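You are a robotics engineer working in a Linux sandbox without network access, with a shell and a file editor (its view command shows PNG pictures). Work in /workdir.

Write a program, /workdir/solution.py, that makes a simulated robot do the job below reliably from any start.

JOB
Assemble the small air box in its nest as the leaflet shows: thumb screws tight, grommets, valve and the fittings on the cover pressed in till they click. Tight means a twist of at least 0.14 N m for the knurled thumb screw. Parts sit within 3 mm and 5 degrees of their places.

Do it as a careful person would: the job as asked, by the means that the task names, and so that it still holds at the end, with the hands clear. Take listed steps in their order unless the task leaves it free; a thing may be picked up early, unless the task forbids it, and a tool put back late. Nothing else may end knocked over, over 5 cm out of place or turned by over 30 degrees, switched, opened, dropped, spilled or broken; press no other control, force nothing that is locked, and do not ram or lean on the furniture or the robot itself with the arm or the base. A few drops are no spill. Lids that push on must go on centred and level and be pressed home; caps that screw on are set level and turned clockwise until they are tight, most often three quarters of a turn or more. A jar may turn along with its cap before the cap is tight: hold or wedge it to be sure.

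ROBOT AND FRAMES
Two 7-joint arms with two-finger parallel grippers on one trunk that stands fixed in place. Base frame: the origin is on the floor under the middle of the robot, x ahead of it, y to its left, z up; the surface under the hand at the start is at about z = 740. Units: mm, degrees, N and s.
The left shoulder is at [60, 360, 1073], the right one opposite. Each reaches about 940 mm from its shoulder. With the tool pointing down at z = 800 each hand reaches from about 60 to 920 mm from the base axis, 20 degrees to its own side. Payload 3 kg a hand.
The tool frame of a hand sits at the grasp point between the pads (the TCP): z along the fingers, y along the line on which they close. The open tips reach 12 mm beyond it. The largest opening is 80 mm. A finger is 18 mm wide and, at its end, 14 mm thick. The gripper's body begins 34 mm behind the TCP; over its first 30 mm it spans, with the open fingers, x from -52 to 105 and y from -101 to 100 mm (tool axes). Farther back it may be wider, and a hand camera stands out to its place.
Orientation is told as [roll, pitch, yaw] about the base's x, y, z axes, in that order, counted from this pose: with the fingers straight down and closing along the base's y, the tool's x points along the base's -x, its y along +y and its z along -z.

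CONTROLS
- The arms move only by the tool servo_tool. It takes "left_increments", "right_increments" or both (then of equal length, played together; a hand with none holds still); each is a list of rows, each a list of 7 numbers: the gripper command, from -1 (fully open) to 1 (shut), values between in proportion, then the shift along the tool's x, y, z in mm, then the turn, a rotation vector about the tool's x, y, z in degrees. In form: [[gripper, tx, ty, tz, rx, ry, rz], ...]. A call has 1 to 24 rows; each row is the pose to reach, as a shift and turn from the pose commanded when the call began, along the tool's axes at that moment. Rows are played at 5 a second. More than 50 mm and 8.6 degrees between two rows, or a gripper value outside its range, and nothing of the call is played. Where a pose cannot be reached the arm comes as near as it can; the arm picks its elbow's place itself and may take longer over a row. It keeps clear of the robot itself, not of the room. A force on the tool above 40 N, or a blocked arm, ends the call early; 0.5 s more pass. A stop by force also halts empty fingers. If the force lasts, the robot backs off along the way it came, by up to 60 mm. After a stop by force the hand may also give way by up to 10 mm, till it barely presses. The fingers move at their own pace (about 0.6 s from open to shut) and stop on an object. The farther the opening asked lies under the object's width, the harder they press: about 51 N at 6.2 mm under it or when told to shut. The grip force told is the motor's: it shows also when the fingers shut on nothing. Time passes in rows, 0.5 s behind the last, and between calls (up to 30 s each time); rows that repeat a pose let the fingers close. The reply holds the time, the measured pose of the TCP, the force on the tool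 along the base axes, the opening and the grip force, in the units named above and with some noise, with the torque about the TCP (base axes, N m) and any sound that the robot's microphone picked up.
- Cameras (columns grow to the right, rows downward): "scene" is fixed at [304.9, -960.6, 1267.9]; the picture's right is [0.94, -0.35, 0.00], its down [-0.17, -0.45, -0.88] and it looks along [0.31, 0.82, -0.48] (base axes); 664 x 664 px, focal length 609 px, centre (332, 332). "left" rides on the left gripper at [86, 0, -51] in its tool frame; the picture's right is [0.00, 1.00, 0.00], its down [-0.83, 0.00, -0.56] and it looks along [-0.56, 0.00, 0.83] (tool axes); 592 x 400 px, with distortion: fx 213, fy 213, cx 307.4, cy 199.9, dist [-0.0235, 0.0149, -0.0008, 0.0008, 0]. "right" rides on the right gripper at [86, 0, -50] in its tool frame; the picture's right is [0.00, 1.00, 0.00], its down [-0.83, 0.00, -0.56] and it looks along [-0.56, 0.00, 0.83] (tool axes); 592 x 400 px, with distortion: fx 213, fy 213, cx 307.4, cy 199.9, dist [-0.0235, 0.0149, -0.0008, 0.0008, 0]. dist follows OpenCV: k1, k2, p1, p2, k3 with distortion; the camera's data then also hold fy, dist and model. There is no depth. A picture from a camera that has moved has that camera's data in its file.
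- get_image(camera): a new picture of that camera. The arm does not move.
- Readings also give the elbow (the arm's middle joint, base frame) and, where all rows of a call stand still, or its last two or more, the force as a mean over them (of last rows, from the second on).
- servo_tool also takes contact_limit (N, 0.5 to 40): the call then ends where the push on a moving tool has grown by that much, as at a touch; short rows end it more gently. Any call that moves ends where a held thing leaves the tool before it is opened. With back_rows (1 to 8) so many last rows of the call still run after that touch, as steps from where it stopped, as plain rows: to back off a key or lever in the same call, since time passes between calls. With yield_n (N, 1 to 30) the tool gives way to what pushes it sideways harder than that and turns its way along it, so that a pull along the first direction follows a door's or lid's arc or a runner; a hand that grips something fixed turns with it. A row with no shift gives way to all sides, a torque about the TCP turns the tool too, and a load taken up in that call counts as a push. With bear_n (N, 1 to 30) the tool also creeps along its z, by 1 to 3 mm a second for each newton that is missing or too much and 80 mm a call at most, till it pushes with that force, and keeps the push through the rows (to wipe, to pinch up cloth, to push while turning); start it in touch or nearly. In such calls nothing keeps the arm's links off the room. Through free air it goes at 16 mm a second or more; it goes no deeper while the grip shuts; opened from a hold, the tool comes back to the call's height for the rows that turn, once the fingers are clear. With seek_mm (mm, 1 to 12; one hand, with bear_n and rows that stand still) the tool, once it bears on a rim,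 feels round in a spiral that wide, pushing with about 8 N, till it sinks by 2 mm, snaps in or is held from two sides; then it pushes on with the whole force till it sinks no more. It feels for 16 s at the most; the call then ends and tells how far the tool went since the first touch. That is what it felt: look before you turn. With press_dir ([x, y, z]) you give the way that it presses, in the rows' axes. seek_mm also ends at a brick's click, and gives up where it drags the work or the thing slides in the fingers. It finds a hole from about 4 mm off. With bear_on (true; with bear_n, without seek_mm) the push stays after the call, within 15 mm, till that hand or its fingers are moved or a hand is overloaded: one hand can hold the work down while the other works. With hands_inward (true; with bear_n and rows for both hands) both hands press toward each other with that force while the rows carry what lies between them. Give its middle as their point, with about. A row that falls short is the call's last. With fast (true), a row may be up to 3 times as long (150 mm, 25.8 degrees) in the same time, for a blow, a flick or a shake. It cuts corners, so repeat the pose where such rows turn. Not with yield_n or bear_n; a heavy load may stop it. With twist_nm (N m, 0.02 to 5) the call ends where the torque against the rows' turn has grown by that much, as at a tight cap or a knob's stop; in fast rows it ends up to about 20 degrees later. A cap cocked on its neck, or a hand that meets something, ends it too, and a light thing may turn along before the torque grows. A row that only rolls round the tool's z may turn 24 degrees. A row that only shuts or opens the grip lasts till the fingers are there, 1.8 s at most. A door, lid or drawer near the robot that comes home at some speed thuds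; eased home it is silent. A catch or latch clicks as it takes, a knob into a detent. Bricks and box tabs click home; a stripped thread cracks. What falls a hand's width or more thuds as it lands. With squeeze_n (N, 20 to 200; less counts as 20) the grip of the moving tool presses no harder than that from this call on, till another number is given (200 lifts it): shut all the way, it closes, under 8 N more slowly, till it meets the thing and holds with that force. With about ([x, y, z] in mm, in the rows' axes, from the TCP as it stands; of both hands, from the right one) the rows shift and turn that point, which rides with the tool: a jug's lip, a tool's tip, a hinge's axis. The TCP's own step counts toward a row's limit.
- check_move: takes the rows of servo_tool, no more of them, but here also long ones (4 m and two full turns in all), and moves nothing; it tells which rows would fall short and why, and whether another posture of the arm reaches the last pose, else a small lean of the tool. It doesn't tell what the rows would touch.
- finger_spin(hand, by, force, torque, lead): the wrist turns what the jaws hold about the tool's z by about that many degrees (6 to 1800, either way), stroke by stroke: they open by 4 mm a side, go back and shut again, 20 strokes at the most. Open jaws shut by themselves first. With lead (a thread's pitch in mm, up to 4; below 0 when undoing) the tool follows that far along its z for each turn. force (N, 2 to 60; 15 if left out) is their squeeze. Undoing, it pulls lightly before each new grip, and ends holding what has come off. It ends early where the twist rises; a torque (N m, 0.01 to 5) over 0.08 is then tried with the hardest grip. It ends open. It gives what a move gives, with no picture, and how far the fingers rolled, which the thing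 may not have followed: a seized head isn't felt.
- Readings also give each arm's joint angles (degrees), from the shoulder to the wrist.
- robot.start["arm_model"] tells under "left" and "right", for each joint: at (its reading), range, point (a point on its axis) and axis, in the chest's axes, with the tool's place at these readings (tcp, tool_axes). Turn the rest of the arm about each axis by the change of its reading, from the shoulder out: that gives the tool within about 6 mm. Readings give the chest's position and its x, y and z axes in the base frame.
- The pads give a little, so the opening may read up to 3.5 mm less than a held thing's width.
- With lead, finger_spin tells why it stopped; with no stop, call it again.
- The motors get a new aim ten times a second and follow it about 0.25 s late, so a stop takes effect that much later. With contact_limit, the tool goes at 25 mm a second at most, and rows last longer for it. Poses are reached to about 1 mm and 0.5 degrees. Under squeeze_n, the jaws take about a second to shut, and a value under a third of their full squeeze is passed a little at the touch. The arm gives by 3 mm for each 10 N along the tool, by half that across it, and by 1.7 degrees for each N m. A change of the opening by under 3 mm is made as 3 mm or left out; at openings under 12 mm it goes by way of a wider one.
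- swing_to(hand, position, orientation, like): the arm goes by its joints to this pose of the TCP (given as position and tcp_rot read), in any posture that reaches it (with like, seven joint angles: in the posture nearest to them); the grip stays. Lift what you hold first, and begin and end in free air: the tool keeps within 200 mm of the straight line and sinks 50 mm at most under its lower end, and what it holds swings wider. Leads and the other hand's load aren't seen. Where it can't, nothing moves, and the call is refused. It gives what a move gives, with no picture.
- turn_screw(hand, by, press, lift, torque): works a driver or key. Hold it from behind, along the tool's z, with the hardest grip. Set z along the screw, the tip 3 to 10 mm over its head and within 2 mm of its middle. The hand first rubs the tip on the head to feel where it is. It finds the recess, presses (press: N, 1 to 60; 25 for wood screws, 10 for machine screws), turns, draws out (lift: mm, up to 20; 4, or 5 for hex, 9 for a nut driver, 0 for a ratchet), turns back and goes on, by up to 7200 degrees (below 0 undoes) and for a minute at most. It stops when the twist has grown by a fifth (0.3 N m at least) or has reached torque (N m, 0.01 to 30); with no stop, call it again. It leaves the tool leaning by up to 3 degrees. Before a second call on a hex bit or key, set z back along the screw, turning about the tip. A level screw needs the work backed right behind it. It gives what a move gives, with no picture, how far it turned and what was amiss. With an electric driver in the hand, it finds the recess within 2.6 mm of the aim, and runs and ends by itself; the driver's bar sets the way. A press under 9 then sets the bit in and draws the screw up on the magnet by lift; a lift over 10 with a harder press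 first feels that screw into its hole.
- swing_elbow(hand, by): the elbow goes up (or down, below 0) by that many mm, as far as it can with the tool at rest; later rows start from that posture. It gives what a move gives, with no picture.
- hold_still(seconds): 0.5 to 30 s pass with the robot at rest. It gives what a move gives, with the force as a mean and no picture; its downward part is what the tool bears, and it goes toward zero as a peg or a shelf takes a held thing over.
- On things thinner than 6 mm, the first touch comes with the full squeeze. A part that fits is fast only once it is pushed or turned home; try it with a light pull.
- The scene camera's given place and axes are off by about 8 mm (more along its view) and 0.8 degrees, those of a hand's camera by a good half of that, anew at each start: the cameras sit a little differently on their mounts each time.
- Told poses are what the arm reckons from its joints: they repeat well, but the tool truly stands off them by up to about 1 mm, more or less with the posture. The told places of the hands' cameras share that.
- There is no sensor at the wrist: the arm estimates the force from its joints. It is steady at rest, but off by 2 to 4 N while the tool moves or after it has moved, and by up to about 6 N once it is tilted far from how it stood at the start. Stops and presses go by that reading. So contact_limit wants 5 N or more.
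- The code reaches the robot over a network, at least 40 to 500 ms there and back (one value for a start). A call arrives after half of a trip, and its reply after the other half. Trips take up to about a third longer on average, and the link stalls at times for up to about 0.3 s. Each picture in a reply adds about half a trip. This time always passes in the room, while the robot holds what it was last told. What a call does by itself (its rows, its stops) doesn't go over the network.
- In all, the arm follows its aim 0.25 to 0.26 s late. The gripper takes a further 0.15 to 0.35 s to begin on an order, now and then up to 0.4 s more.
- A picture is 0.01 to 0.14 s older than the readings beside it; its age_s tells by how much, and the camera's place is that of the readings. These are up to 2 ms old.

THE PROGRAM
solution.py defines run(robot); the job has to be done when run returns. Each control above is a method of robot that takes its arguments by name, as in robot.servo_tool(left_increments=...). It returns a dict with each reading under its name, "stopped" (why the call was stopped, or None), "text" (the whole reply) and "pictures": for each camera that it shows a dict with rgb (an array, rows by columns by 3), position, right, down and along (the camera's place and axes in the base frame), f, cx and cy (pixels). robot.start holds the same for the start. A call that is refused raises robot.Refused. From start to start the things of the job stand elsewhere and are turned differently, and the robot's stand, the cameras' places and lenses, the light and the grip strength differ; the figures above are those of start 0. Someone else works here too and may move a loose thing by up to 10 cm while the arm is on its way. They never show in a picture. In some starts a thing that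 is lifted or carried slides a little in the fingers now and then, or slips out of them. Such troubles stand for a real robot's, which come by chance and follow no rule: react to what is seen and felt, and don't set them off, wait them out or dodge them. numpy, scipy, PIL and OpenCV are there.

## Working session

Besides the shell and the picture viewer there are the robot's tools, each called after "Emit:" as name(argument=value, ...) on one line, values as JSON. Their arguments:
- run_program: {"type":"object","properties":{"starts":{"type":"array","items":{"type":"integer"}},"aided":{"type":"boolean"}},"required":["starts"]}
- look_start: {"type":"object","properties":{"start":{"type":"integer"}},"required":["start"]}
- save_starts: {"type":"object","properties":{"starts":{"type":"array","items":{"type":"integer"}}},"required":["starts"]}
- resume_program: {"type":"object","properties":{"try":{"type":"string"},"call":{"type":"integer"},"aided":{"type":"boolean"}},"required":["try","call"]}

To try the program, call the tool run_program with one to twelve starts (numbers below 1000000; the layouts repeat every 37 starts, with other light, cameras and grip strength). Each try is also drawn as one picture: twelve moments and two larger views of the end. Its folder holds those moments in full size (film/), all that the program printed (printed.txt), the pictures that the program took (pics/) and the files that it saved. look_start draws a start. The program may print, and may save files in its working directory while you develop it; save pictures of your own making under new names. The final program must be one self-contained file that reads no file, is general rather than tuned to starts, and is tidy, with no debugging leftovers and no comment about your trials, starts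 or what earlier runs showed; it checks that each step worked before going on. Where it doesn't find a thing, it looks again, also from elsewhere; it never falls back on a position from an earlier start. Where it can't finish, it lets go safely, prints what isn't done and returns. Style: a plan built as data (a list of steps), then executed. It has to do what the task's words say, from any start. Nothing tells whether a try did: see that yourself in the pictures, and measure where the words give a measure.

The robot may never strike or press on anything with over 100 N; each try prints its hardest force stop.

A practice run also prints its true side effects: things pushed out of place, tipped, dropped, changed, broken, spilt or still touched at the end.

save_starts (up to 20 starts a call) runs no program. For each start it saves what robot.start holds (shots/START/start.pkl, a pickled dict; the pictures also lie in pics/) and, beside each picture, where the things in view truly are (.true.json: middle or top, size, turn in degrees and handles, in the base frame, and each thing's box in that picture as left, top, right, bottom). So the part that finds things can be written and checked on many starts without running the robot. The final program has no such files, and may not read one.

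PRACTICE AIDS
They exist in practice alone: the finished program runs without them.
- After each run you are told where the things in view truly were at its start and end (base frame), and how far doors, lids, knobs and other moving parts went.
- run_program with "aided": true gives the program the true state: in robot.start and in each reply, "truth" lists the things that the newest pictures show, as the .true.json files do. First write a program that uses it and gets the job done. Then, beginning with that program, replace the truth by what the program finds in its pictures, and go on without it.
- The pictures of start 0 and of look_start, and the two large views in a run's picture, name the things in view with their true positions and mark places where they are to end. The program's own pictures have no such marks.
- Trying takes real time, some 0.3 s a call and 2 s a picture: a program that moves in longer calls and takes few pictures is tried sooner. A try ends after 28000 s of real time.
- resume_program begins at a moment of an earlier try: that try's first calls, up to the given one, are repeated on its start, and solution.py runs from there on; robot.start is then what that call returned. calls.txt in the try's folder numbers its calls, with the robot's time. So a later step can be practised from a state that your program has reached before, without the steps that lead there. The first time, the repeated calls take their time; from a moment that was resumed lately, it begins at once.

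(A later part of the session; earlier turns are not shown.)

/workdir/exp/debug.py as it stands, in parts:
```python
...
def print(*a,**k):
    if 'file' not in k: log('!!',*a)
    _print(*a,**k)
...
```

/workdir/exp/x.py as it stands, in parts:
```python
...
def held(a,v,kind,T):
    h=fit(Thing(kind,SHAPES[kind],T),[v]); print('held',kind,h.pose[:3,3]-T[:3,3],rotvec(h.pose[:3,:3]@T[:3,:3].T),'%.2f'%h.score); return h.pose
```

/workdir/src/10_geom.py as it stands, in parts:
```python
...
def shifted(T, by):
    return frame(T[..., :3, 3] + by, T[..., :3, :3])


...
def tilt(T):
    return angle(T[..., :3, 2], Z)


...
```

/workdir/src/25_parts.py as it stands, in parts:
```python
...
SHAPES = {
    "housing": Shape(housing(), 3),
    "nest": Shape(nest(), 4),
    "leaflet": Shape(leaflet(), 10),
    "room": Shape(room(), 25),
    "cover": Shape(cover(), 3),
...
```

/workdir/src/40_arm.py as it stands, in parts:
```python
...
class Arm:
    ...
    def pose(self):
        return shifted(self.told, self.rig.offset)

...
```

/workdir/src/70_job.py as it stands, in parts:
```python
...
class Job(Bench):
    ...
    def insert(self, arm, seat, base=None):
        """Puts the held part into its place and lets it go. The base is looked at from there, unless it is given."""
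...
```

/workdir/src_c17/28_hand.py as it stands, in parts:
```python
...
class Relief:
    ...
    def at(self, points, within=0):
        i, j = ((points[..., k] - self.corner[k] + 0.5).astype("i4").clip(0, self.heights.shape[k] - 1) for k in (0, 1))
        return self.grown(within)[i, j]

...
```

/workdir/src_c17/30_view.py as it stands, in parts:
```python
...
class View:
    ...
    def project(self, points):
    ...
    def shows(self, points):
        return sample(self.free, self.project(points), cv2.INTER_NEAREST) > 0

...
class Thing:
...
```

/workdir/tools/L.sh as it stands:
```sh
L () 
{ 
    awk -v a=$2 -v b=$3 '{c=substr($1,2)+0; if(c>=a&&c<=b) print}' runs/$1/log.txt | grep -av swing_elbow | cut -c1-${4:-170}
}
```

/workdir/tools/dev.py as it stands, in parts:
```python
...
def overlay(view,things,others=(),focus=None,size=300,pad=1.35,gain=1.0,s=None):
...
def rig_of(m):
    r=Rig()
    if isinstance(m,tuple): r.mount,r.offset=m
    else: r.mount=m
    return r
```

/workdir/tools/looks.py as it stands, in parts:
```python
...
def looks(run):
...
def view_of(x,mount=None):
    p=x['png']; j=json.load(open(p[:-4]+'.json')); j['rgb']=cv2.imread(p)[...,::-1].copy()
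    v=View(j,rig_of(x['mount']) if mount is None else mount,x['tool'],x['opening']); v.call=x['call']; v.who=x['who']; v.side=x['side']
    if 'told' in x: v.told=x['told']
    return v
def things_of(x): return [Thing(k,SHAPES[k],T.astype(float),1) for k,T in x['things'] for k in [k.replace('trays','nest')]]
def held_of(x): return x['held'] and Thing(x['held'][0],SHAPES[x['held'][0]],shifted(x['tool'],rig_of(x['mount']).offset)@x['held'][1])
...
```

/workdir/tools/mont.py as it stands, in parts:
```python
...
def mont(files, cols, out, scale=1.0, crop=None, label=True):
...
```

```bash
cd /workdir && . tools/L.sh; L 074_start177 482 620 260; cat tools/pic.py
```

```text
[482 716s]   measured grommet[ 443.6 -125.6  749.5] t67 s0.58 local [  75.2 -116.5    9.5] moved 0.5 0 (was s0.57)
[482 716s]   way L w22/36 d8y-19-u15y-60 t90 (0.9/1.0) > R w22/36 d30y120-u60y-90 t0H (0.7/3.3)
[489 758s]     feel 0.3 z758.5 xy[0.3 0.3] 
[490 760s]       squash 15.5 w15.9 gf7.0
[491 761s]       squash 15.5 w15.9 gf7.1
[491 761s]     grip True w15.9/21.6 gf7.1
[493 762s]     load [-0.4  1.1  0.4] [ -0.  -16.2   0.1] s0.34 w15.9 gf7.4
[493 762s]   set_down
[497 771s]     feel 1.9 z759.2 xy[ 0.5 -0.3] 
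[499 774s]   released at [-157.6 -204.    10.7] tilt 90.1
[513 798s]   measured grommet[355.8 105.9 749.5] t67 s0.57 local [-156.4 -204.3    9.5] moved 8.2 23 (was s0.34)
[513 798s]   way R w22/36 d29y120-u37y-90 t0H (0.5/1.0)
[522 813s]     feel 0.0 z756.7 xy[0.  0.3] 
[523 814s]       squash 15.5 w15.9 gf6.5
[524 815s]       squash 15.5 w15.9 gf7.0
[524 815s]     grip True w15.9/21.6 gf7.0
[526 817s]     load [-0.5 -0.7  0. ] [ -0.3 -14.   -0.1] s0.65 w15.9 gf6.5
[526 817s]   insert
[530 826s]     load [ 0.2  1.  -0.7] [ 0.3 -0.8  0.3] s0.55 w19.2 gf22.5
[530 826s]     sighted housing [-0.1  0.9  0.3] 0.4 s0.69 n1
[534 832s]     feel -0.4 z788.1 xy[-0.5  0.2] 
[538 836s]     feel 6.6 z785.8 xy[ 0.5 -0.4] touch
[543 841s]     feel 6.9 z786.1 xy[-0.3 -0.5] touch
[548 846s]     feel 5.2 z784.4 xy[ 0.3 -0.9] touch
[553 851s]     feel 6.5 z785.7 xy[ 0.6 -0.8] touch
[557 856s]     feel 6.5 z785.7 xy[ 0.2 -0.1] touch
[560 859s]     feel 6.3 z785.5 xy[0.5 0.2] touch
[565 864s]     feel 6.6 z785.8 xy[-0.2 -0.2] touch
[568 866s]     load [ 0.2  0.1 -0.5] [ 0. -1.  0.] s0.55 w19.6 gf32.4
[568 866s]     sighted housing [0.2 0.8 0.2] 0.4 s0.70 n1
[572 872s]     feel 0.1 z787.9 xy[-0.4  0. ] 
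[576 876s]     feel 6.9 z785.4 xy[ 0.3 -0.6] touch
[581 881s]     feel 7.8 z786.3 xy[ 0.4 -0. ] touch
[586 886s]     feel 6.8 z785.3 xy[-0.  -0.5] touch
[590 890s]     feel 7.1 z785.6 xy[ 0.9 -0.2] touch
[595 896s]     feel 8.6 z787.1 xy[ 0.2 -0. ] touch
[600 901s]     feel 3.1 z781.6 xy[-0.3 -0.4] touch
[602 904s]   released at [119.5 -34.4  21.8] tilt 0.1
[603 904s]       truth insert bu z746y-100 z771y165 z771y-75 gr 775 766 766 sc  co  ho 
[604 904s]       truth  bu z746y-100 z771y165 z771y-75 gr 775 766 766 sc  co  ho 
[604 904s] STEP 4 press grommet try 2 cpu 109
[604 904s]   stance right d0y90
[608 913s]     feel 16.0 z799.0 xy[1.  0.5] touch
[617 928s]   measured grommet[ 528.5 -169.1  768.9] t0 s0.16 local [118.7 -31.6  28.9] moved 3.5 0 (was s0.55)
[617 928s]     sighted cover [ 0.4  0.  -0.1] 0.0 s0.63 n3
[617 928s]   REFUTED grommet[ 525.8 -169.9  770.8] t0 s0.55
[617 928s] !! press (grommet): the grommet does not sit as deep as it should
[619 930s]       truth  bu z746y-100 z771y165 z771y-75 gr 775 766 766 sc  co  ho 
[619 930s] STEP 3 fit_part grommet try 1 cpu 111
[619 930s]   look over [ 376.  676. -320.  -20.]
from looks import *; import os
# pic.py RUN CALL.. : pictures (with models) taken at or after these calls; prefix z = zoom on held/nearest thing
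run=sys.argv[1]; L=looks(run); ims=[]
for a in sys.argv[2:]:
    z=a[0] in 'zn'; c=int(a.lstrip('zn')); x=next(x for x in L if x['call']>=c); v=view_of(x); T=things_of(x); h=held_of(x)
    f=h or min((t for t in T if t.kind not in FIXED),key=lambda t:np.linalg.norm((t.middle-x['tool'][:3,3])[:2]))
    im=overlay(v,[] if a[0]=='n' else [f],focus=f,size=400,pad=2.2,gain=1.4) if z else overlay(v,[t for t in T if t.kind not in SCENERY]*bool(os.environ.get('OV'))+[h]*bool(h and os.environ.get('OV')),focus=f,s=1,gain=1.4)
    cv2.putText(im,f"{x['call']} {x['who']}",(2,14),0,0.5,(0,255,255),1); ims.append(im)
mont(ims,4 if z else 3,'v/b.png',1)
```

```bash
cd /workdir && export OMP_NUM_THREADS=1 OPENBLAS_NUM_THREADS=1; cat > tools/at.py <<'E'
from looks import *
# at.py RUN C0 C1 x,y,z [half] [n] : crops round a point from the pictures of calls C0..C1
run,c0,c1=sys.argv[1],int(sys.argv[2]),int(sys.argv[3]); p=np.array([float(a) for a in sys.argv[4].split(',')]); half=float(sys.argv[5]) if len(sys.argv)>5 else 35; n=int(sys.argv[6]) if len(sys.argv)>6 else 8
V=[view_of(x) for x in looks(run) if c0<=x['call']<=c1]
V=sorted(sorted([v for v in V if v.shows(p[None]).all()],key=lambda v:np.linalg.norm(v.eye-p))[:n],key=lambda v:v.call); out=[]
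for v in V:
    u=v.project(p[None])[0]; k=160/(half*213/np.linalg.norm(v.eye-p))
    im=cv2.warpAffine((255*(v.rgb[...,::-1]/255.)**(1/1.5)).astype('u1'),np.array([[k,0,160-k*u[0]],[0,k,160-k*u[1]]]),(320,320),flags=cv2.INTER_CUBIC)
    cv2.putText(im,f"{v.call} {np.linalg.norm(v.eye-p):.0f}",(2,14),0,0.5,(0,255,255),1); out.append(im)
mont(out,4,'v/b.png',1)
E
python tools/at.py 074_start177 526 740 518,-159,775 35 12
```

```text
(no output)
```

View /workdir/v/b.png

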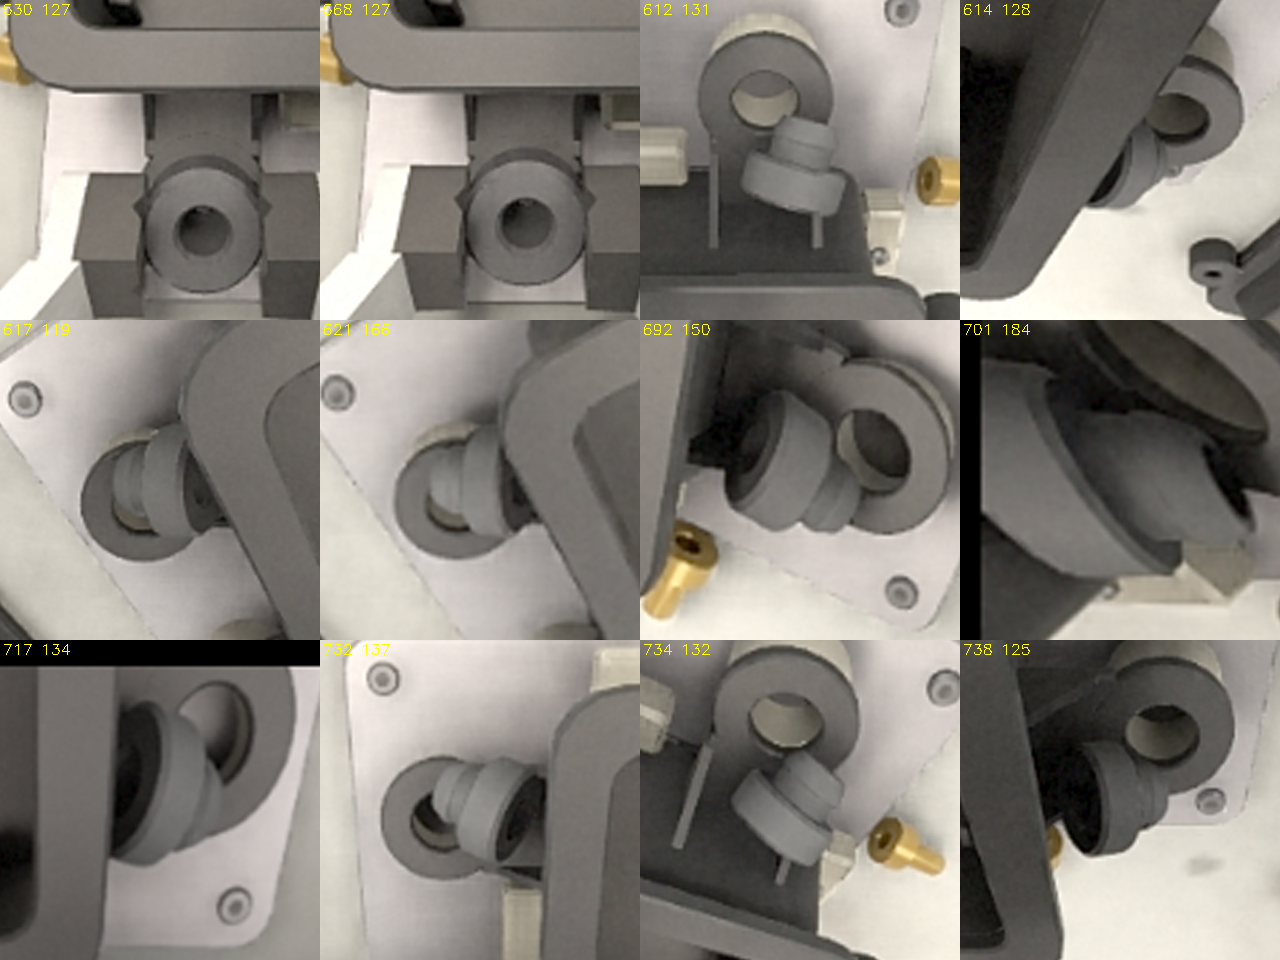

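```bash
cd /workdir && export OMP_NUM_THREADS=1 OPENBLAS_NUM_THREADS=1; cat > /tmp/t1.py <<'E'
import sys; sys.path.insert(0,'tools')
from looks import *
A=looks('074_start177'); ims=[]
for c in (526,530,568):
    x=[x for x in A if x['call']==c][0]; nx=[y for y in A if y['call']>c][0]; v=view_of(x); T=things_of(x); h=held_of(x)
    if nx['held']: h=Thing('grommet',SHAPES['grommet'],shifted(x['tool'],rig_of(x['mount']).offset)@nx['held'][1])
    print(c,h.pose[:3,3],tilt(h.pose),x['opening'])
    ims+=[overlay(v,[],focus=h,size=400,pad=2.2,gain=1.4),overlay(v,[h]+[t for t in T if t.kind=='housing'],focus=h,size=400,pad=2.2,gain=1.4)]
mont(ims[::2]+ims[1::2],3,'v/b.png',1)
E
python /tmp/t1.py; sed -n 1,200p src/25_parts.py | grep -n -A14 "def grommet\|def housing"
```

```text
526 [351.49 114.03 783.23] 81.10291201963256 15.9
530 [ 527.16 -169.01  779.19] 0.8604717331681444 19.2
568 [ 527.6  -167.5   778.74] 0.3154317717332423 19.6
17:def housing():
18-    pieces = [slab(7.7, 9.5, 178, 118, drawn=False), slab(59, 62, 195.7, 135.7, 11.8, solid=False), window(62, 174.5, 114.5, 7),
19-              rod(9.5, 19.3, 19.3, at=VALVE_BOSS), bore(19.3, 10.9, at=VALVE_BOSS),
20-              rod(-121, -88, 34, T=ALONG_X, at=(-33, 24)),
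21-              *walls(9.5, 59, 180, 120, 3), *walls(59, 62, 195.7, 135.7, 10.6)]
22-    for at in LUGS:
23-        pieces += [rod(45, 62.2, 17.5, at=at, sides=16), bore(62.2, 4.4, at=at, sides=16)]
24-    for x, y in EARS:
25-        pieces += [rod(21, 24.8, 29.8, at=(x, y)), bore(24.8, 15.5, at=(x, y)),
26-                   slab(21, 24.8, 28, 25, at=(np.sign(x) * 104, y), drawn=False),
27-                   slab(24.8, 36, 13, 25, at=(np.sign(x) * 96.5, y), drawn=False)]
28-    for x, s in itertools.product((-74, -21.2, -14.8, 30, 74), SIGNS):
29-        pieces.append(slab(9.5, 33.3, 2.7, 7, at=(x, s * 53.8)))
30-    return pieces
31-
```

View /workdir/v/b.png

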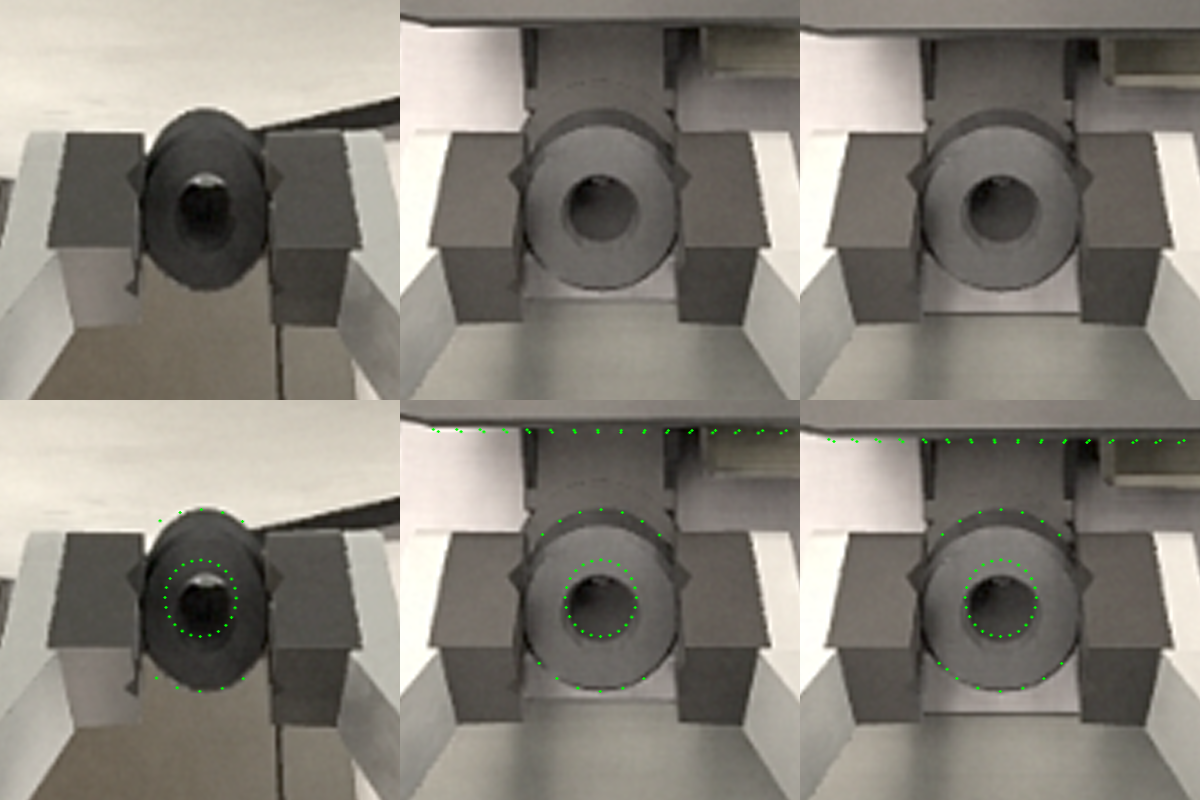

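```bash
cd /workdir && cat tools/ins.py; python tools/ins.py grommet 074 | cut -c1-260
```

```text
import sys,glob,re
kind=sys.argv[1]
for run in sys.argv[2:]:
  for d in sorted([p[:-8] for p in glob.glob(f'/workdir/runs/{run}_start*/log.txt')]):
    on=False; s=''; ins=False
    for l in open(d+'/log.txt',errors='ignore'):
        m=re.search(r'STEP (\d+) (\w+) (\w*)',l)
        if m:
            on=m[3]==kind; ins=m[2]=='press'
            if on: s+=' P:' if ins else ' F:'
        if not on: continue
        if l.rstrip().endswith(' insert'): ins=True
        if ' way ' in l and 'None' not in l: s+='('+' '.join(l.split(' way ')[1].split('>')[-1].split()[1:3])+')' if '>' not in l else ''
        if not ins: continue
        if m:=re.search(r'feel (\S+).*touch',l): s+=f' f{m[1]}'
        if m:=re.search(r'bear\((\d+).*?(seek.*)? d\[\s*(\S+)\s+(\S+)\s+(\S+?)\s*\]',l): s+=f" {'S' if m[2] else 'b'}{m[1]}:{m[5]}"
        if 'heard' in l: s+=' *'+l.split('heard')[1].strip()
        if m:=re.search(r'released at (.*) tilt (\S+)',l): s+=f' R{m[1].replace(" ","",0).split()[-1]}t{m[2]}'; ins=False
        if '!!' in l: s+=' !!'+l.split(':')[-1].strip()[-22:]
    if s: print(d[-12:-9],d[-3:],s[:330])
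074 168  F:(w22/36 u1y180-u0y-90) R18.9]t0.3 P: f5.8 *snap b30:-1.5 F:(w22/36 d22y165-d22y-90) f8.5 f10.4 f7.7 f8.0 f7.8 f7.9 f9.2 f4.2 f14.4 f16.3 f11.6 f14.4 f13.8 f12.1 f16.6 f5.6 f14.8 f13.9 f17.1 f12.0 f16.2 f13.1 f13.1 f16.2 !!grommet does not go in R-1.
074 169  F:(w22/36 d0y-75-u0y-90) f1.8 R19.4]t0.4 P: f5.5 *snap b30:-1.4 F:(w22/36 u0y-165-d0y90) R18.5]t0.0 P: f5.6 *snap b30:-1.1 F:(w11/25 d0y6-d0y0)(w11/25 u0y6-d0y0)(w22/36 u7y0-u7y90) f-0.1 R19.1]t0.3 P: *snap f5.5 b30:-1.1
074 170  F:(w22/36 d0y15-u0y-90) f6.2 f6.3 f3.3 R21.2]t0.3 P: f5.6 *snap b30:-1.5 F:(w22/36 d7y-135-d7y-90) R20.1]t0.4 P: f5.6 *snap b30:-1.4 F:(w22/36 d7y60-d7y-90) R19.6]t0.5 P: f5.5 *snap b30:-1.3
074 171  F:(w22/36 u7y15-u7y-90) R19.6]t0.1 P: f5.9 *snap b30:-1.4 F:(w22/36 d0y-0-d0y-90) R19.8]t0.3 P: f5.8 *snap b30:-1.4 F:(w22/36 u4y-150-d0y-90) R19.1]t0.3 P: f5.7 *snap b30:-1.3
074 172  F:(w22/36 u3y-105-u0y-90) f0.4 R19.5]t0.1 P: f5.4 *snap b30:-1.1 F:(w22/36 d9y-30-d7y-90) R21.1]t0.4 P: f5.7 *snap b30:-1.3 F:(w22/36 d8y-30-d7y-90) f6.6 f16.6 f18.1 f13.9 f17.4 f15.0 f15.7 f16.6 f7.0 f16.7 f18.0 f14.6 f16.9 f16.0 f13.5 f16.9 f6.4 f16
074 173  F:(w22/36 u7y-60-u7y-90) f1.3 R19.1]t0.1 P: f5.7 *snap b30:-1.3 F:(w22/36 d0y-15-u0y90) f0.1 R19.1]t0.3 P: f5.6 *snap b30:-1.2 F:(w22/36 d7y-105-d8y-90) R19.3]t0.5 P: f5.5 *snap b30:-1.
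074 174  F:(w22/36 u7y60-u7y-90) f0.5 R]t0.2 P: f5.6 *snap b30:-1.4 F:(w22/36 d0y-30-d0y-90) R18.4]t0.2 P: f5.6 *snap b30:-1.1 F: F:(w22/36 u29y-31-d37y90) f7.8 f7.9 f8.0 f7.7 f8.1 f8.0 f8.0 f8.0 f7.9 f7.9 f7.8 f8.1 f7.8 f8.0 f7.7 f7.8 f7.8 f8.0 f7.8 f7.8 f7.7
074 175  F:(w22/36 u7y0-u7y-90) f0.4 R19.4]t0.5 P: f5.7 *snap b30:-1.3 F:(w22/36 d0y-90-d0y-90) R18.4]t0.1 P: f6.0 *snap b30:-1.6 F:(w11/25 d0y-92-d0y0)(w11/25 u0y-92-d0y0) F: F:(w22/36 u44y0-d45y90) F:(w22/36 d30y180-u60y-90) R19.5]t0.5 P: f5.7 *snap b30:-1.2
074 176  F:(w22/36 d0y-30-u0y-90) f8.3 f0.8 R18.5]t0.2 P: f5.5 *snap b30:-1. F:(w22/36 d7y165-d7y-90) R19.6]t0.3 P: f5.8 *snap b30:-1.5 F:(w11/25 u0y180-d0y0)(w11/25 d1y180-d0y0) F:(w22/36 d0y-15-d0y90) f5.8 R19.6]t0.1 P: f5.5 *snap b30:-1.3
074 177  F:(w22/36 d0y-90-d0y-90) f6.8 f4.5 f7.3 f7.4 f7.1 f7.2 R20.3]t0.2 P: f5.4 *snap b30:-1.2 F:(w22/36 u7y-45-u8y90) f6.5 f7.0 f1.8 R20.3]t0.1 P: f5.5 *snap b30:-1.2 F:(w22/36 u0y105-u0y90) f7.3 f3.3 R21.9]t0.1 P: f5.7 *snap b30:-1.5 P: !!met has left its
```

```bash
cd /workdir && . tools/L.sh; L 074_start168 140 330 200 | grep -av "squash\|stopped" | cut -c1-150 | head -60; grep -an "does not go in" runs/074_start17[24]/log.txt runs/074_start169/log.txt
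```

```text
[140 216s] STEP 3 fit_part grommet try 1 cpu 52
[149 232s]   measured grommet[673.5 161.3 749. ] t0 s0.58 local [-161.   113.7    9. ] moved 0.4 0 (was s0.66)
[149 232s]   way L w22/36 d22y165-d22y-90 t0H (3.1/4.4)
[159 249s]     feel -0.2 z766.4 xy[-0.5  0.2] 
[167 258s]     grip True w15.5/21.6 gf5.5
[169 260s]     load [-0.1 -1.2  0. ] [-0.2  0.9  0.1] s0.46 w15.5 gf5.3
[169 260s]   insert
[173 267s]     load [ 2.8 -0.2  6.9] [ 0.1 11.  -0.1] s0.26 w15.5 gf5.9
[173 267s]     sighted housing [1.7 0.7 0.8] -0.5 s0.49 n1
[177 271s]     load [0.3 0.  1.4] [-0.1  4.8  0.1] s0.40 w15.5 gf5.4
[177 271s]     sighted housing [0.7 0.3 0.7] -0.4 s0.40 n1
[181 275s]     load [-0.3  0.  -1.2] [-0.1 -0.4  0.1] s0.41 w15.5 gf5.5
[181 275s]     sighted housing [-0.2  0.2  0.1] 0.0 s0.46 n1
[185 281s]     feel 0.5 z801.7 xy[-0.  -0.1] 
[186 282s]     feel 8.5 z800.4 xy[-0.  -0.6] touch
[191 287s]     feel 10.4 z802.3 xy[ 0.1 -0.5] touch
[194 291s]     feel 7.7 z799.6 xy[-0.  -0.6] touch
[197 294s]     feel 8.0 z799.9 xy[-0.7 -1.8] touch
[202 300s]     feel 7.8 z799.7 xy[-0.5 -0.8] touch
[207 305s]     feel 7.9 z799.8 xy[-0.1 -0.7] touch
[212 310s]     feel 9.2 z801.1 xy[ 0.5 -0.5] touch
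[215 312s]     load [-4.4  0.   0.9] [ 0.2 -5.9 -0.2] s0.28 w15.5 gf5.3
[215 312s]     sighted housing [0.  0.1 0.4] -0.4 s0.48 n1
[217 314s]     load [ 0.2 -0.1  1.1] [ 0.3  4.9 -0.3] s0.36 w15.5 gf5.0
[217 314s]     sighted housing [-0.3  0.3  0.4] -0.1 s0.39 n1
[221 318s]     load [0.  0.1 0.3] [-0.2  0.5  0.1] s0.36 w15.5 gf5.8
[221 318s]     sighted housing [ 0.   0.  -0.1] -0.3 s0.45 n1
[225 323s]     feel 4.2 z804.5 xy[ 0.1 -1. ] touch
[229 328s]     feel 14.4 z805.4 xy[-0.3 -0.3] touch
[234 333s]     feel 16.3 z807.3 xy[-0.3 -0.6] touch
[238 338s]     feel 11.6 z802.6 xy[-1.1 -1.4] touch
[243 343s]     feel 14.4 z805.4 xy[ 0.  -0.4] touch
[248 348s]     feel 13.8 z804.8 xy[-0.4 -1.1] touch
[253 354s]     feel 12.1 z803.1 xy[-0.8 -0.8] touch
[258 359s]     feel 16.6 z807.6 xy[ 0.1 -0.3] touch
[261 361s]     load [0. 0. 0.] [0. 0. 0.] NOFIT w15.5 gf6.4
[261 361s]     sighted housing FAILED
[265 364s]     load [-0.3 -0.1 -1.4] [-0.8 -0.7  0.6] s0.35 w15.5 gf5.7
[265 364s]     sighted housing [0.8 0.1 0.4] -0.4 s0.45 n1
[269 368s]     load [0. 0. 0.] [0. 0. 0.] NOFIT w15.5 gf5.4
[269 368s]     sighted housing FAILED
[273 373s]     feel 5.6 z804.8 xy[0.3 0.2] touch
[277 378s]     feel 14.8 z804.7 xy[0.9 0.2] touch
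[282 383s]     feel 13.9 z803.8 xy[ 0.2 -0.9] touch
[287 388s]     feel 17.1 z807.0 xy[ 0.1 -0. ] touch
[292 394s]     feel 12.0 z801.9 xy[ 0.1 -0.6] touch
[297 399s]     feel 16.2 z806.1 xy[-0.6  0.1] touch
[302 405s]     feel 13.1 z803.0 xy[ 0.7 -0.2] touch
[307 410s]     feel 13.1 z803.0 xy[-0.6 -0.6] touch
[312 415s]     feel 16.2 z806.1 xy[-0.  -0.1] touch
[314 417s] !! fit part (grommet): the grommet does not go in
[316 418s]     load [-4.4 -0.8 -0.2] [  0.7 -14.4  -0.4] s0.42 w15.5 gf5.4
[316 418s]   set_down
[321 433s]     feel 0.1 z769.5 xy[-0.5 -0.3] 
[323 435s]   released at [  90.2 -200.6   -1.9] tilt 0.1
[325 436s]       truth  bu  gr 766 sc  co  ho 
[325 436s] STEP 3 fit_part grommet try 2 cpu 67
runs/074_start172/log.txt:118:[352 546s] !! fit part (grommet): the grommet does not go in
runs/074_start174/log.txt:133:[385 718s] !! fit part (grommet): the grommet does not go in
runs/074_start174/log.txt:447:[1099 2072s] !! fit part (grommet): the grommet does not go in
runs/074_start169/log.txt:688:[1449 2727s] !! fit part (elbow): the elbow does not go in
```

```bash
cd /workdir && . tools/L.sh; L 074_start172 150 356 200 | grep -av "squash\|stopped" | cut -c1-150 | grep -a "load\|way\|grip\|released" | tail -18; echo; L 074_start174 170 392 200 | grep -a "load\|way\|grip\|released"| tail -18; echo;  L 074_start174 900 1105 200 | grep -a "load\|way\|grip\|released"| tail -18; export OMP_NUM_THREADS=1; cat > tools/held.py <<'E'
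from looks import *
# held.py RUN:CALL .. : the held part with and without its model (as fitted on that picture)
ims=[]
for a in sys.argv[1:]:
    run,c=a.split(':'); A=looks(run); x=[x for x in A if x['call']>=int(c) and x['held']][0]; nx=[y for y in A if y['call']>x['call']][0]; v=view_of(x); h=held_of(x)
    if nx['held']: h=Thing(h.kind,h.shape,shifted(x['tool'],rig_of(x['mount']).offset)@nx['held'][1])
    im=[overlay(v,[],focus=h,size=260,pad=1.8,gain=1.5),overlay(v,[h],focus=h,size=260,pad=1.8,gain=1.5)]
    cv2.putText(im[0],f"{run[-3:]} {x['call']} w{x['opening']}",(2,14),0,0.5,(0,255,255),1); ims.append(np.vstack(im))
mont(ims,6,'v/b.png',1)
E
```

```text
[154 267s]     grip True w16.8/21.6 gf7.5
[156 269s]     load [-0.3  0.2 -0.6] [-0.5 -0.3  0.1] s0.43 w16.8 gf7.3
[160 279s]     load [-0.1  0.  -0.4] [ 0.5  4.3 -0.1] s0.34 w16.8 gf7.4
[164 283s]     load [0. 0. 0.] [0. 0. 0.] NOFIT w16.8 gf7.4
[174 299s]   released at [117.9 -32.6  21.1] tilt 0.4
[199 345s]   way L w22/36 d8y-30-d7y-90 t0H (0.2/0.2)
[211 368s]     grip True w17.5/21.6 gf5.1
[213 370s]     load [-0.1  0.3 -0.5] [ 0.3  2.3 -0.1] s0.35 w17.5 gf4.8
[217 379s]     load [ 1.  -0.2 -0.6] [-0.4 15.7  0.1] s0.29 w19.6 gf16.1
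[221 383s]     load [ 0.4 -0.1  2.5] [-0.3  6.7  0.1] s0.36 w20.7 gf19.9
[225 387s]     load [-0.2  0.  -1.6] [ 0.1 -0.5 -0.1] s0.34 w20.7 gf19.7
[265 437s]     load [0. 0. 0.] [0. 0. 0.] NOFIT w20.5 gf20.1
[269 441s]     load [0. 0. 0.] [0. 0. 0.] NOFIT w20.5 gf20.0
[309 491s]     load [0. 0. 0.] [0. 0. 0.] NOFIT w20.5 gf19.6
[354 547s]     load [ 1.5 -1.1  3.1] [ 1.3  2.  -0.9] s0.41 w20.5 gf18.9

[173 331s]   released at [118.7 -32.7  18.4] tilt 0.2
[194 368s]   way R w13/27 d30y90-u44y150 t90 (2.6/5.1) > R w22/36 d30y150-u60y-105 t0H (0.5/1.6)
[210 420s]     grip False w17.6/13.0 gf0.1
[221 439s]   way R w13/27 d30y45-u44y150 t90 (2.6/5.1) > R w22/36 d30y150-u60y-105 t0H (0.5/1.6)
[231 485s]     grip True w9.5/13.0 gf8.5
[233 486s]     load [-0.4  0.1 -0.5] [ 0.3  2.2 -0.2] s0.43 w9.5 gf8.3
[239 502s]   released at [ 105.4 -207.5   14.1] tilt 105.9
[246 519s]   way R w22/36 u29y-31-d37y90 t0H (0.5/0.9)
[256 542s]     grip True w16.4/21.6 gf5.5
[258 544s]     load [ 1.5  0.3 -1.3] [-0.  -1.7  0. ] s0.63 w16.4 gf5.4
[260 552s]     load [ 0.1 -0.5 -0.1] [-0.2  0.1  0.1] s0.49 w19.6 gf25.9
[264 556s]     load [ 0.1  0.2 -0.1] [-0.1 -0.5  0. ] s0.46 w19.8 gf26.1
[301 606s]     load [ 0.1 -0.1 -0.1] [-0.  -0.7  0. ] s0.47 w19.8 gf26.1
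[305 611s]     load [ 0.1 -0.   0. ] [ 0.   0.6 -0. ] s0.59 w19.8 gf26.1
[342 660s]     load [ 0.  -0.  -0.1] [-0.  -0.1  0. ] s0.62 w19.8 gf26.3
[346 665s]     load [-0.  0.  0.] [ 0.1  0.  -0. ] s0.60 w19.8 gf26.5
[387 719s]     load [-0.2 -0.   0.3] [ 0.5  0.2 -0.3] s0.38 w19.8 gf26.7
[392 733s]   released at [ 109.  -199.6    0.4] tilt 0.1

[904 1740s]     grip True w19.6/21.6 gf25.1
[906 1742s]     load [-0.  -0.1  0.5] [0.2 2.6 0.1] s0.46 w19.6 gf25.0
[914 1763s]   released at [ -50.6 -199.2    1.4] tilt 0.3
[936 1814s]   way L w22/36 u9y-43-u23y-60 t90 (0.2/0.4) > L w22/36 d30y-60-u60y90 t0H (0.7/3.2)
[945 1850s]     grip True w19.8/21.6 gf25.4
[947 1852s]     load [ 0.2 -0.2  0.4] [-0.  -0.4  0.1] s0.32 w19.8 gf25.4
[951 1864s]   released at [-421.7  -35.5   10.2] tilt 89.9
[959 1879s]   way L w22/36 u49y-60-d38y-90 t0H (2.4/4.4)
[968 1898s]     grip True w19.8/21.6 gf25.5
[970 1899s]     load [ 0.4 -0.2  0.1] [-0.   2.3 -0. ] s0.64 w19.8 gf25.1
[972 1905s]     load [ 0.1 -0.2  0.3] [-0.1 -0.3  0. ] s0.37 w19.8 gf25.2
[976 1910s]     load [ 0.   0.1 -0.1] [-0.1  0.1  0. ] s0.38 w19.8 gf25.7
[1014 1959s]     load [0.1 0.1 0.1] [ 0.   0.3 -0. ] s0.36 w19.8 gf25.3
[1053 2011s]     load [0.  0.1 0. ] [ 0.   0.2 -0. ] s0.36 w19.8 gf25.3
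[1057 2016s]     load [ 0.   0.1 -0. ] [-0.  0.  0.] s0.36 w19.8 gf25.3
[1101 2074s]     load [-1.8  0.  -1.2] [ 0.1 -4.4 -0.1] s0.37 w19.8 gf25.3
```

```bash
cd /workdir && export OMP_NUM_THREADS=1; python tools/held.py 074_start168:169 074_start168:173 074_start168:181 074_start172:213 074_start172:217 074_start172:225 074_start174:258 074_start174:264 074_start174:346 074_start174:970 074_start174:976 074_start174:1057; grep -n -A8 "^def grommet\|\"grommet\":" src/25_parts.py; cat src/30_view.py
```

```text
96:    "grommet": Shape(lathe((10.1, 13), (18, 21.6)) + [bore(18, 9.1)]),
97-    "bush": Shape(lathe((17.1, 7.2), (25, 13.4)) + [bore(25, 5.4)]),
98-    "valve": Shape(lathe((8, 9.2), (18, 15.5)) + [bore(18, 8.5)]),
99-    "screw": Shape(lathe((16.2, 4.9), (32.6, 11), (43, 21.3))),
100-    "bung": Shape(lathe((8, 10.5), (10, 19), (21, 15.7))),
101-    "straightener": Shape(lathe((13.5, 39.2), (26, 11.9))),
102-    "cap": Shape(lathe((1.5, 55.1), (12, 51.1), (26.2, 41.3))),
103-    "elbow": Shape(lathe((8, 10.8), (10, 18.7), (27.5, 15.7), (30.5, 15.7, 10.7))
104-                   + [rod(0, 25.8, 10.6, T=ALONG_X, at=(-21.9, 0))]),

# ------------------------------------------------------------------ pictures

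def sample(image, uv, how=cv2.INTER_LINEAR):
    """The image's values at pixel positions (0 outside it)."""
    at = np.asarray(uv, "f4").reshape(-1, 2)
    padded = np.pad(at, ((0, -len(at) % 256 or 256), (0, 0))).reshape(-1, 256, 2)
    values = cv2.remap(image, padded, None, how).reshape(-1, *image.shape[2:])
    return values[:len(at)].reshape(uv.shape[:-1] + image.shape[2:])


class Rig:
    """The corrections to an arm's told places: of its camera on the tool, and of the tool in the room."""

    def __init__(self):
        self.mount, self.offset = np.eye(4), np.zeros(3)


class View:
    """A picture from a hand's camera, with the told pose of the tool."""

    def __init__(self, picture, rig, tool, opening):
        self.rgb, self.rig, self.tool, self.opening = picture["rgb"], rig, tool, opening
        u, _, vt = np.linalg.svd(np.array([picture[k] for k in ("right", "down", "along")], float).T)
        self.camera = frame(CAMERA, tool[:3, :3].T @ u @ vt)
        self.f = np.array([picture["f"], picture.get("fy", picture["f"])], float)
        self.centre = np.array([picture["cx"], picture["cy"]], float)
        self.dist = np.array(picture.get("dist", [0] * 5), float)
        self._edges = self._free = self._colours = None

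    @property
    def pose(self):
        pose = self.tool @ self.camera @ self.rig.mount
        pose[:3, 3] += self.rig.offset
        return pose

    @property
    def eye(self):
        return self.pose[:3, 3]

    def from_tool(self, squash=1.0):
        """The same view in the frame of the camera's hand, whose jaws may squash things to a share of their width."""
        view = copy.copy(self)
        view.tool = frame(-self.rig.offset, np.diag([1, squash, 1]))
        return view

    def project(self, points):
        pose = self.pose
        q = (points - pose[:3, 3]) @ pose[:3, :3]
        z = np.maximum(q[..., 2], 1e-3)
        x, y = np.clip(q[..., 0] / z, -2.5, 2.5), np.clip(q[..., 1] / z, -2.5, 2.5)
        k1, k2, p1, p2, k3 = self.dist
        r2 = x * x + y * y
        radial = 1 + r2 * (k1 + r2 * (k2 + r2 * k3))
        return np.stack([x * radial + 2 * p1 * x * y + p2 * (r2 + 2 * x * x),
                         y * radial + p1 * (r2 + 2 * y * y) + 2 * p2 * x * y], -1) * self.f + self.centre

    @property
    def free(self):
        """Where the picture is not covered by the camera's own hand."""
        if self._free is None:
            covered = np.ones(self.rgb.shape[:2], "u1")
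            covered[1:352, 1:-1] = 0
            for box in finger_boxes(self.opening):
                corners = self.from_tool().project(np.array(list(itertools.product(*box.T))))
                cv2.fillConvexPoly(covered, cv2.convexHull(np.round(corners).astype("i4")), 1)
            self._free = 1 - cv2.dilate(covered, np.ones((5, 5), "u1"))
        return self._free

    def shows(self, points):
        return sample(self.free, self.project(points), cv2.INTER_NEAREST) > 0

    def edges(self, uv=None):
        """The relative contrast at pixels, as a vector at twice the gradient's angle."""
        if self._edges is None:
            image = cv2.GaussianBlur(self.rgb.astype("f4"), (0, 0), 0.6)
            gx, gy = (cv2.Scharr(image, -1, *d, scale=1 / 32) for d in ((1, 0), (0, 1)))
            doubled = np.dstack([(gx * gx - gy * gy).mean(2), (2 * gx * gy).mean(2)])
            level = cv2.blur(image.mean(2), (5, 5)) + 60
            doubled /= (np.sqrt(np.hypot(doubled[..., 0], doubled[..., 1]) + 1e-6) * level)[..., None]
            self._edges = (doubled * 1e4).astype("i2")
        return (self._edges if uv is None else sample(self._edges, uv)) * np.float32(1e-4)

    def colours(self, uv=None):
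        """The colours at pixels, relative to the bare table in the same light."""
        if self._colours is None:
            image = cv2.GaussianBlur(self.rgb.astype("f4"), (0, 0), 0.7)
            grey = image[:260:4, ::4].reshape(-1, 3)
            grey = grey[grey.min(1) >= min(0.72, np.percentile(grey.min(1) / (grey.max(1) + 1), 90)) * grey.max(1)]
            image /= np.median(grey[grey.sum(1) >= np.percentile(grey.sum(1), 60)], 0) + 1
            light = cv2.morphologyEx(cv2.blur(image.max(2), (5, 5)), cv2.MORPH_CLOSE, np.ones((51, 51), "u1"))
            self._colours = (160 * image / cv2.blur(light, (15, 15)).clip(0.65, 1.2)[..., None]).clip(0, 255).astype("u1")
        return (self._colours if uv is None else sample(self._colours, uv)) / np.float32(160)


FAINT = 0.02        # the relative contrast at which an edge counts half


@dataclass(eq=False)
class Thing:
    kind: str
    shape: Shape
    pose: np.ndarray
    score: float = 0.0

    @property
    def middle(self):
        return place(self.pose, self.shape.middle)

    @property
    def skin(self):
        return place(self.pose, self.shape.skin)

    def at(self, pose):
        return Thing(self.kind, self.shape, pose, self.score)

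    def hides(self, points, eye):
        back = inverse(self.pose)
        sight, middle = unit(points - eye), self.middle - eye
        near = np.flatnonzero((np.linalg.norm(np.cross(sight, middle), axis=1) < self.shape.radius)
                              & (np.linalg.norm(points - eye, axis=1) > np.linalg.norm(middle) - self.shape.radius))
        hidden = np.zeros(len(points), bool)
        hidden[near] = self.shape.hides(place(back, points[near]), place(back, eye))
        return hidden


def seen_edges(thing, view, others=()):
    """The thing's edge samples that a view should show, and the weight of each."""
    i, silhouette = thing.shape.outline(place(inverse(thing.pose), view.eye))
    points = place(thing.pose, thing.shape.points[i])
    keep = view.shows(points)
    for other in others:
        keep[keep] = ~other.hides(points[keep], view.eye)
    return i[keep], (thing.shape.lengths[i] * np.where(silhouette, 1.0, 0.6))[keep]


def edge_pixels(thing, view, i):
    """Edge samples as points, pixels, normals in the picture and pixels per mm along those normals."""
    points = place(thing.pose, thing.shape.points[i])
    uv = view.project(points)
    slopes = np.stack([view.project(points + 0.1 * axis) - uv for axis in (X, Y, Z)], -1) * 10
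    along = unit(np.einsum("nij,nj->ni", slopes, thing.shape.tangents[i] @ thing.pose[:3, :3].T))
    normals = np.c_[-along[:, 1], along[:, 0]]
    return points, uv, normals, np.einsum("ni,nij->nj", normals, slopes)


def doubled(normals):
    return np.stack([normals[..., 0] ** 2 - normals[..., 1] ** 2, 2 * normals[..., 0] * normals[..., 1]], -1)


def match_edges(thing, view, i, reach):
    """Looks for each edge sample across its line: its point, pixels per mm, offset in pixels and strength."""
    points, uv, normals, slopes = edge_pixels(thing, view, i)
    steps = np.arange(-np.ceil(reach) - 1, np.ceil(reach) + 2)
    contrast = np.sum(view.edges(uv[:, None] + normals[:, None] * steps[:, None])
                      * doubled(normals)[:, None], -1).clip(0)
    before, here, after = contrast[:, :-2], contrast[:, 1:-1], contrast[:, 2:]
    strength = np.where((here >= before) & (here > after), here ** 2 / (here ** 2 + FAINT ** 2), 0)
    offsets = steps[1:-1] + 0.5 * (after - before) / np.maximum(2 * here - before - after, 1e-6)
    best = np.argmax(strength * (0.3 + here) / (1 + (offsets / (0.6 * reach)) ** 2), axis=1)
    rows = np.arange(len(i))
    return points, slopes, offsets[rows, best].clip(-reach - 1, reach + 1), strength[rows, best]


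def robust_solve(J, offsets, weights, scale, prior, wish=0.0):
    """Least squares with outliers weighed down; prior is each unknown's stiffness toward its wish."""
    x = np.zeros(J.shape[1])
    for _ in range(3):
        w = weights / (1 + ((offsets - J @ x) / scale) ** 2) ** 2
        x = np.linalg.solve(J.T @ (J * w[:, None]) + np.diag(prior), J.T @ (w * offsets) + prior * wish)
    return x


def motion_rows(points, slopes, about):
    """Pixels per mm of shift and per degree of turn about a point."""
    return np.c_[slopes, np.radians(np.cross(points - about, slopes))]


def nudged(T, x, about):
    return shifted(twisted(T, turn(unit(x[3:]), np.linalg.norm(x[3:])), about), x[:3])


ANY_WAY = np.array([1, 1, 1, 0.1, 0.1, 0.1]) * 0.3      # stiffness against shifts and turns in a fit
LEVEL = np.array([0.3, 0.3, 0.3, 1e9, 1e9, 0.03])
RESTING = np.array([0.3, 0.3, 1e9, 1e9, 1e9, 0.03])
SLIDING = np.array([1, 1, 1e9, 1e9, 1e9, 1])
NEARLY = np.array([3, 3, 10, 1e9, 1e9, 3])
IN_JAWS = np.array([6, 3, 1.5, 1, 0.15, 1])             # in the tool frame


def fit(thing, views, others=(), reaches=(6, 4, 3, 2, 1.5), stiff=ANY_WAY, anchor=None):
    """The thing moved onto the edges in the views, and drawn toward the anchor's pose if there is one.
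    Its score is the share of its edges that are there."""
    thing = thing.at(thing.pose)
    others = [o for o in others if o is not thing]
    seen = looked_from = None
    for reach in reaches:
        if seen is None or gap(looked_from, thing.pose)[0] > 3 or gap(looked_from, thing.pose)[1] > 4:
            seen, looked_from = [(v, *seen_edges(thing, v, others)) for v in views], thing.pose
            seen = [s for s in seen if len(s[1]) > 5]
        if not seen:
            thing.score = 0.0
            return thing
        points, slopes, offsets, strength = map(np.concatenate,
                                                zip(*(match_edges(thing, v, i, reach) for v, i, _ in seen)))
        weights = np.concatenate([w for _, _, w in seen])
        J = motion_rows(points, slopes, thing.middle)
        wish = np.r_[anchor.middle - thing.middle, rotvec(anchor.pose[:3, :3] @ thing.pose[:3, :3].T)] if anchor else 0.0
        x = robust_solve(J, offsets, weights * strength, max(0.7 * reach, 1.0), stiff, wish)
        thing.pose = nudged(thing.pose, x, thing.middle)
    thing.score = np.sum(weights * strength * np.exp(-0.5 * ((offsets - J @ x) / 0.8) ** 2)) / (weights.sum() + 15)
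    return thing


def pad_edges():
    """Edges of the dark pads on the open fingers, in the tool frame."""
    lines = np.array([((9, 41.5, 9.4), (9, 47, 9.4)), ((9, 49.1, -4), (9, 49.1, 7)),
                      ((-9, 41.5, -5.2), (-9, 46.5, -5.2)), ((6, 48.2, -5.6), (-7, 48.2, -5.6))])
    a, b = np.concatenate([lines, lines * (1, -1, 1)]).transpose(1, 0, 2)
    points = a + (b - a) * np.linspace(0, 1, 5)[:, None, None]
    return Thing("pads", SimpleNamespace(points=points.reshape(-1, 3), tangents=np.tile(unit(b - a), (5, 1))), np.eye(4))


def calibrate(things, views, reaches=(18, 15, 12, 10, 8, 6, 5, 5, 4, 3, 2, 2, 1.5)):
    """Fits things that rest on the table as one, together with the rigs of the views, which also show the pads."""
    rigs, about, pads = list(dict.fromkeys(v.rig for v in views)), things[0].middle, pad_edges()
    prior = np.concatenate([RESTING] + [[15.0] * 3 + [300.0] * 3 + [150.0] * 3] * len(rigs))
    seen = [(t, v, *seen_edges(t, v, [o for o in things if o is not t])) for t in things for v in views]
    seen, on_pads = [s for s in seen if len(s[2]) > 20], []
    for rig in rigs:
        view = next(v for v in views if v.rig is rig).from_tool()
        view.rgb, view._edges = sum(v.rgb / np.float32(sum(w.rig is rig for w in views)) for v in views if v.rig is rig), None
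        on_pads.append((pads, view, np.arange(len(pads.shape.points)), 100))
    for reach in reaches:
        rows = []
        for thing, view, i, weights in seen + on_pads * (reach < 6):
            if thing is pads:
                view.tool = frame(-view.rig.offset)
            points, slopes, offsets, strength = match_edges(thing, view, i, reach)
            J, k = np.zeros((len(i), len(prior))), 6 + 9 * rigs.index(view.rig)
            J[:, k:k + 6] = -motion_rows(place(inverse(view.pose), points), slopes @ view.pose[:3, :3], 0)
            if thing is not pads:
                J[:, :6], J[:, k + 6:k + 9] = motion_rows(points, slopes, about), -slopes
            rows.append((J, offsets, weights * strength))
        wish = np.concatenate([np.zeros(6)] + [-np.r_[rig.mount[:3, 3], rotvec(rig.mount[:3, :3]), rig.offset] for rig in rigs])
        x = robust_solve(*map(np.concatenate, zip(*rows)), max(0.7 * reach, 1.0), prior, wish)
        for thing in things:
            thing.pose = nudged(thing.pose, x[:6], about)
        for rig, step in zip(rigs, x[6:].reshape(-1, 9)):
            rig.mount, rig.offset = rig.mount @ nudged(np.eye(4), step[:6], np.zeros(3)), rig.offset + step[6:]
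    for view in views:
        view._free = None
```

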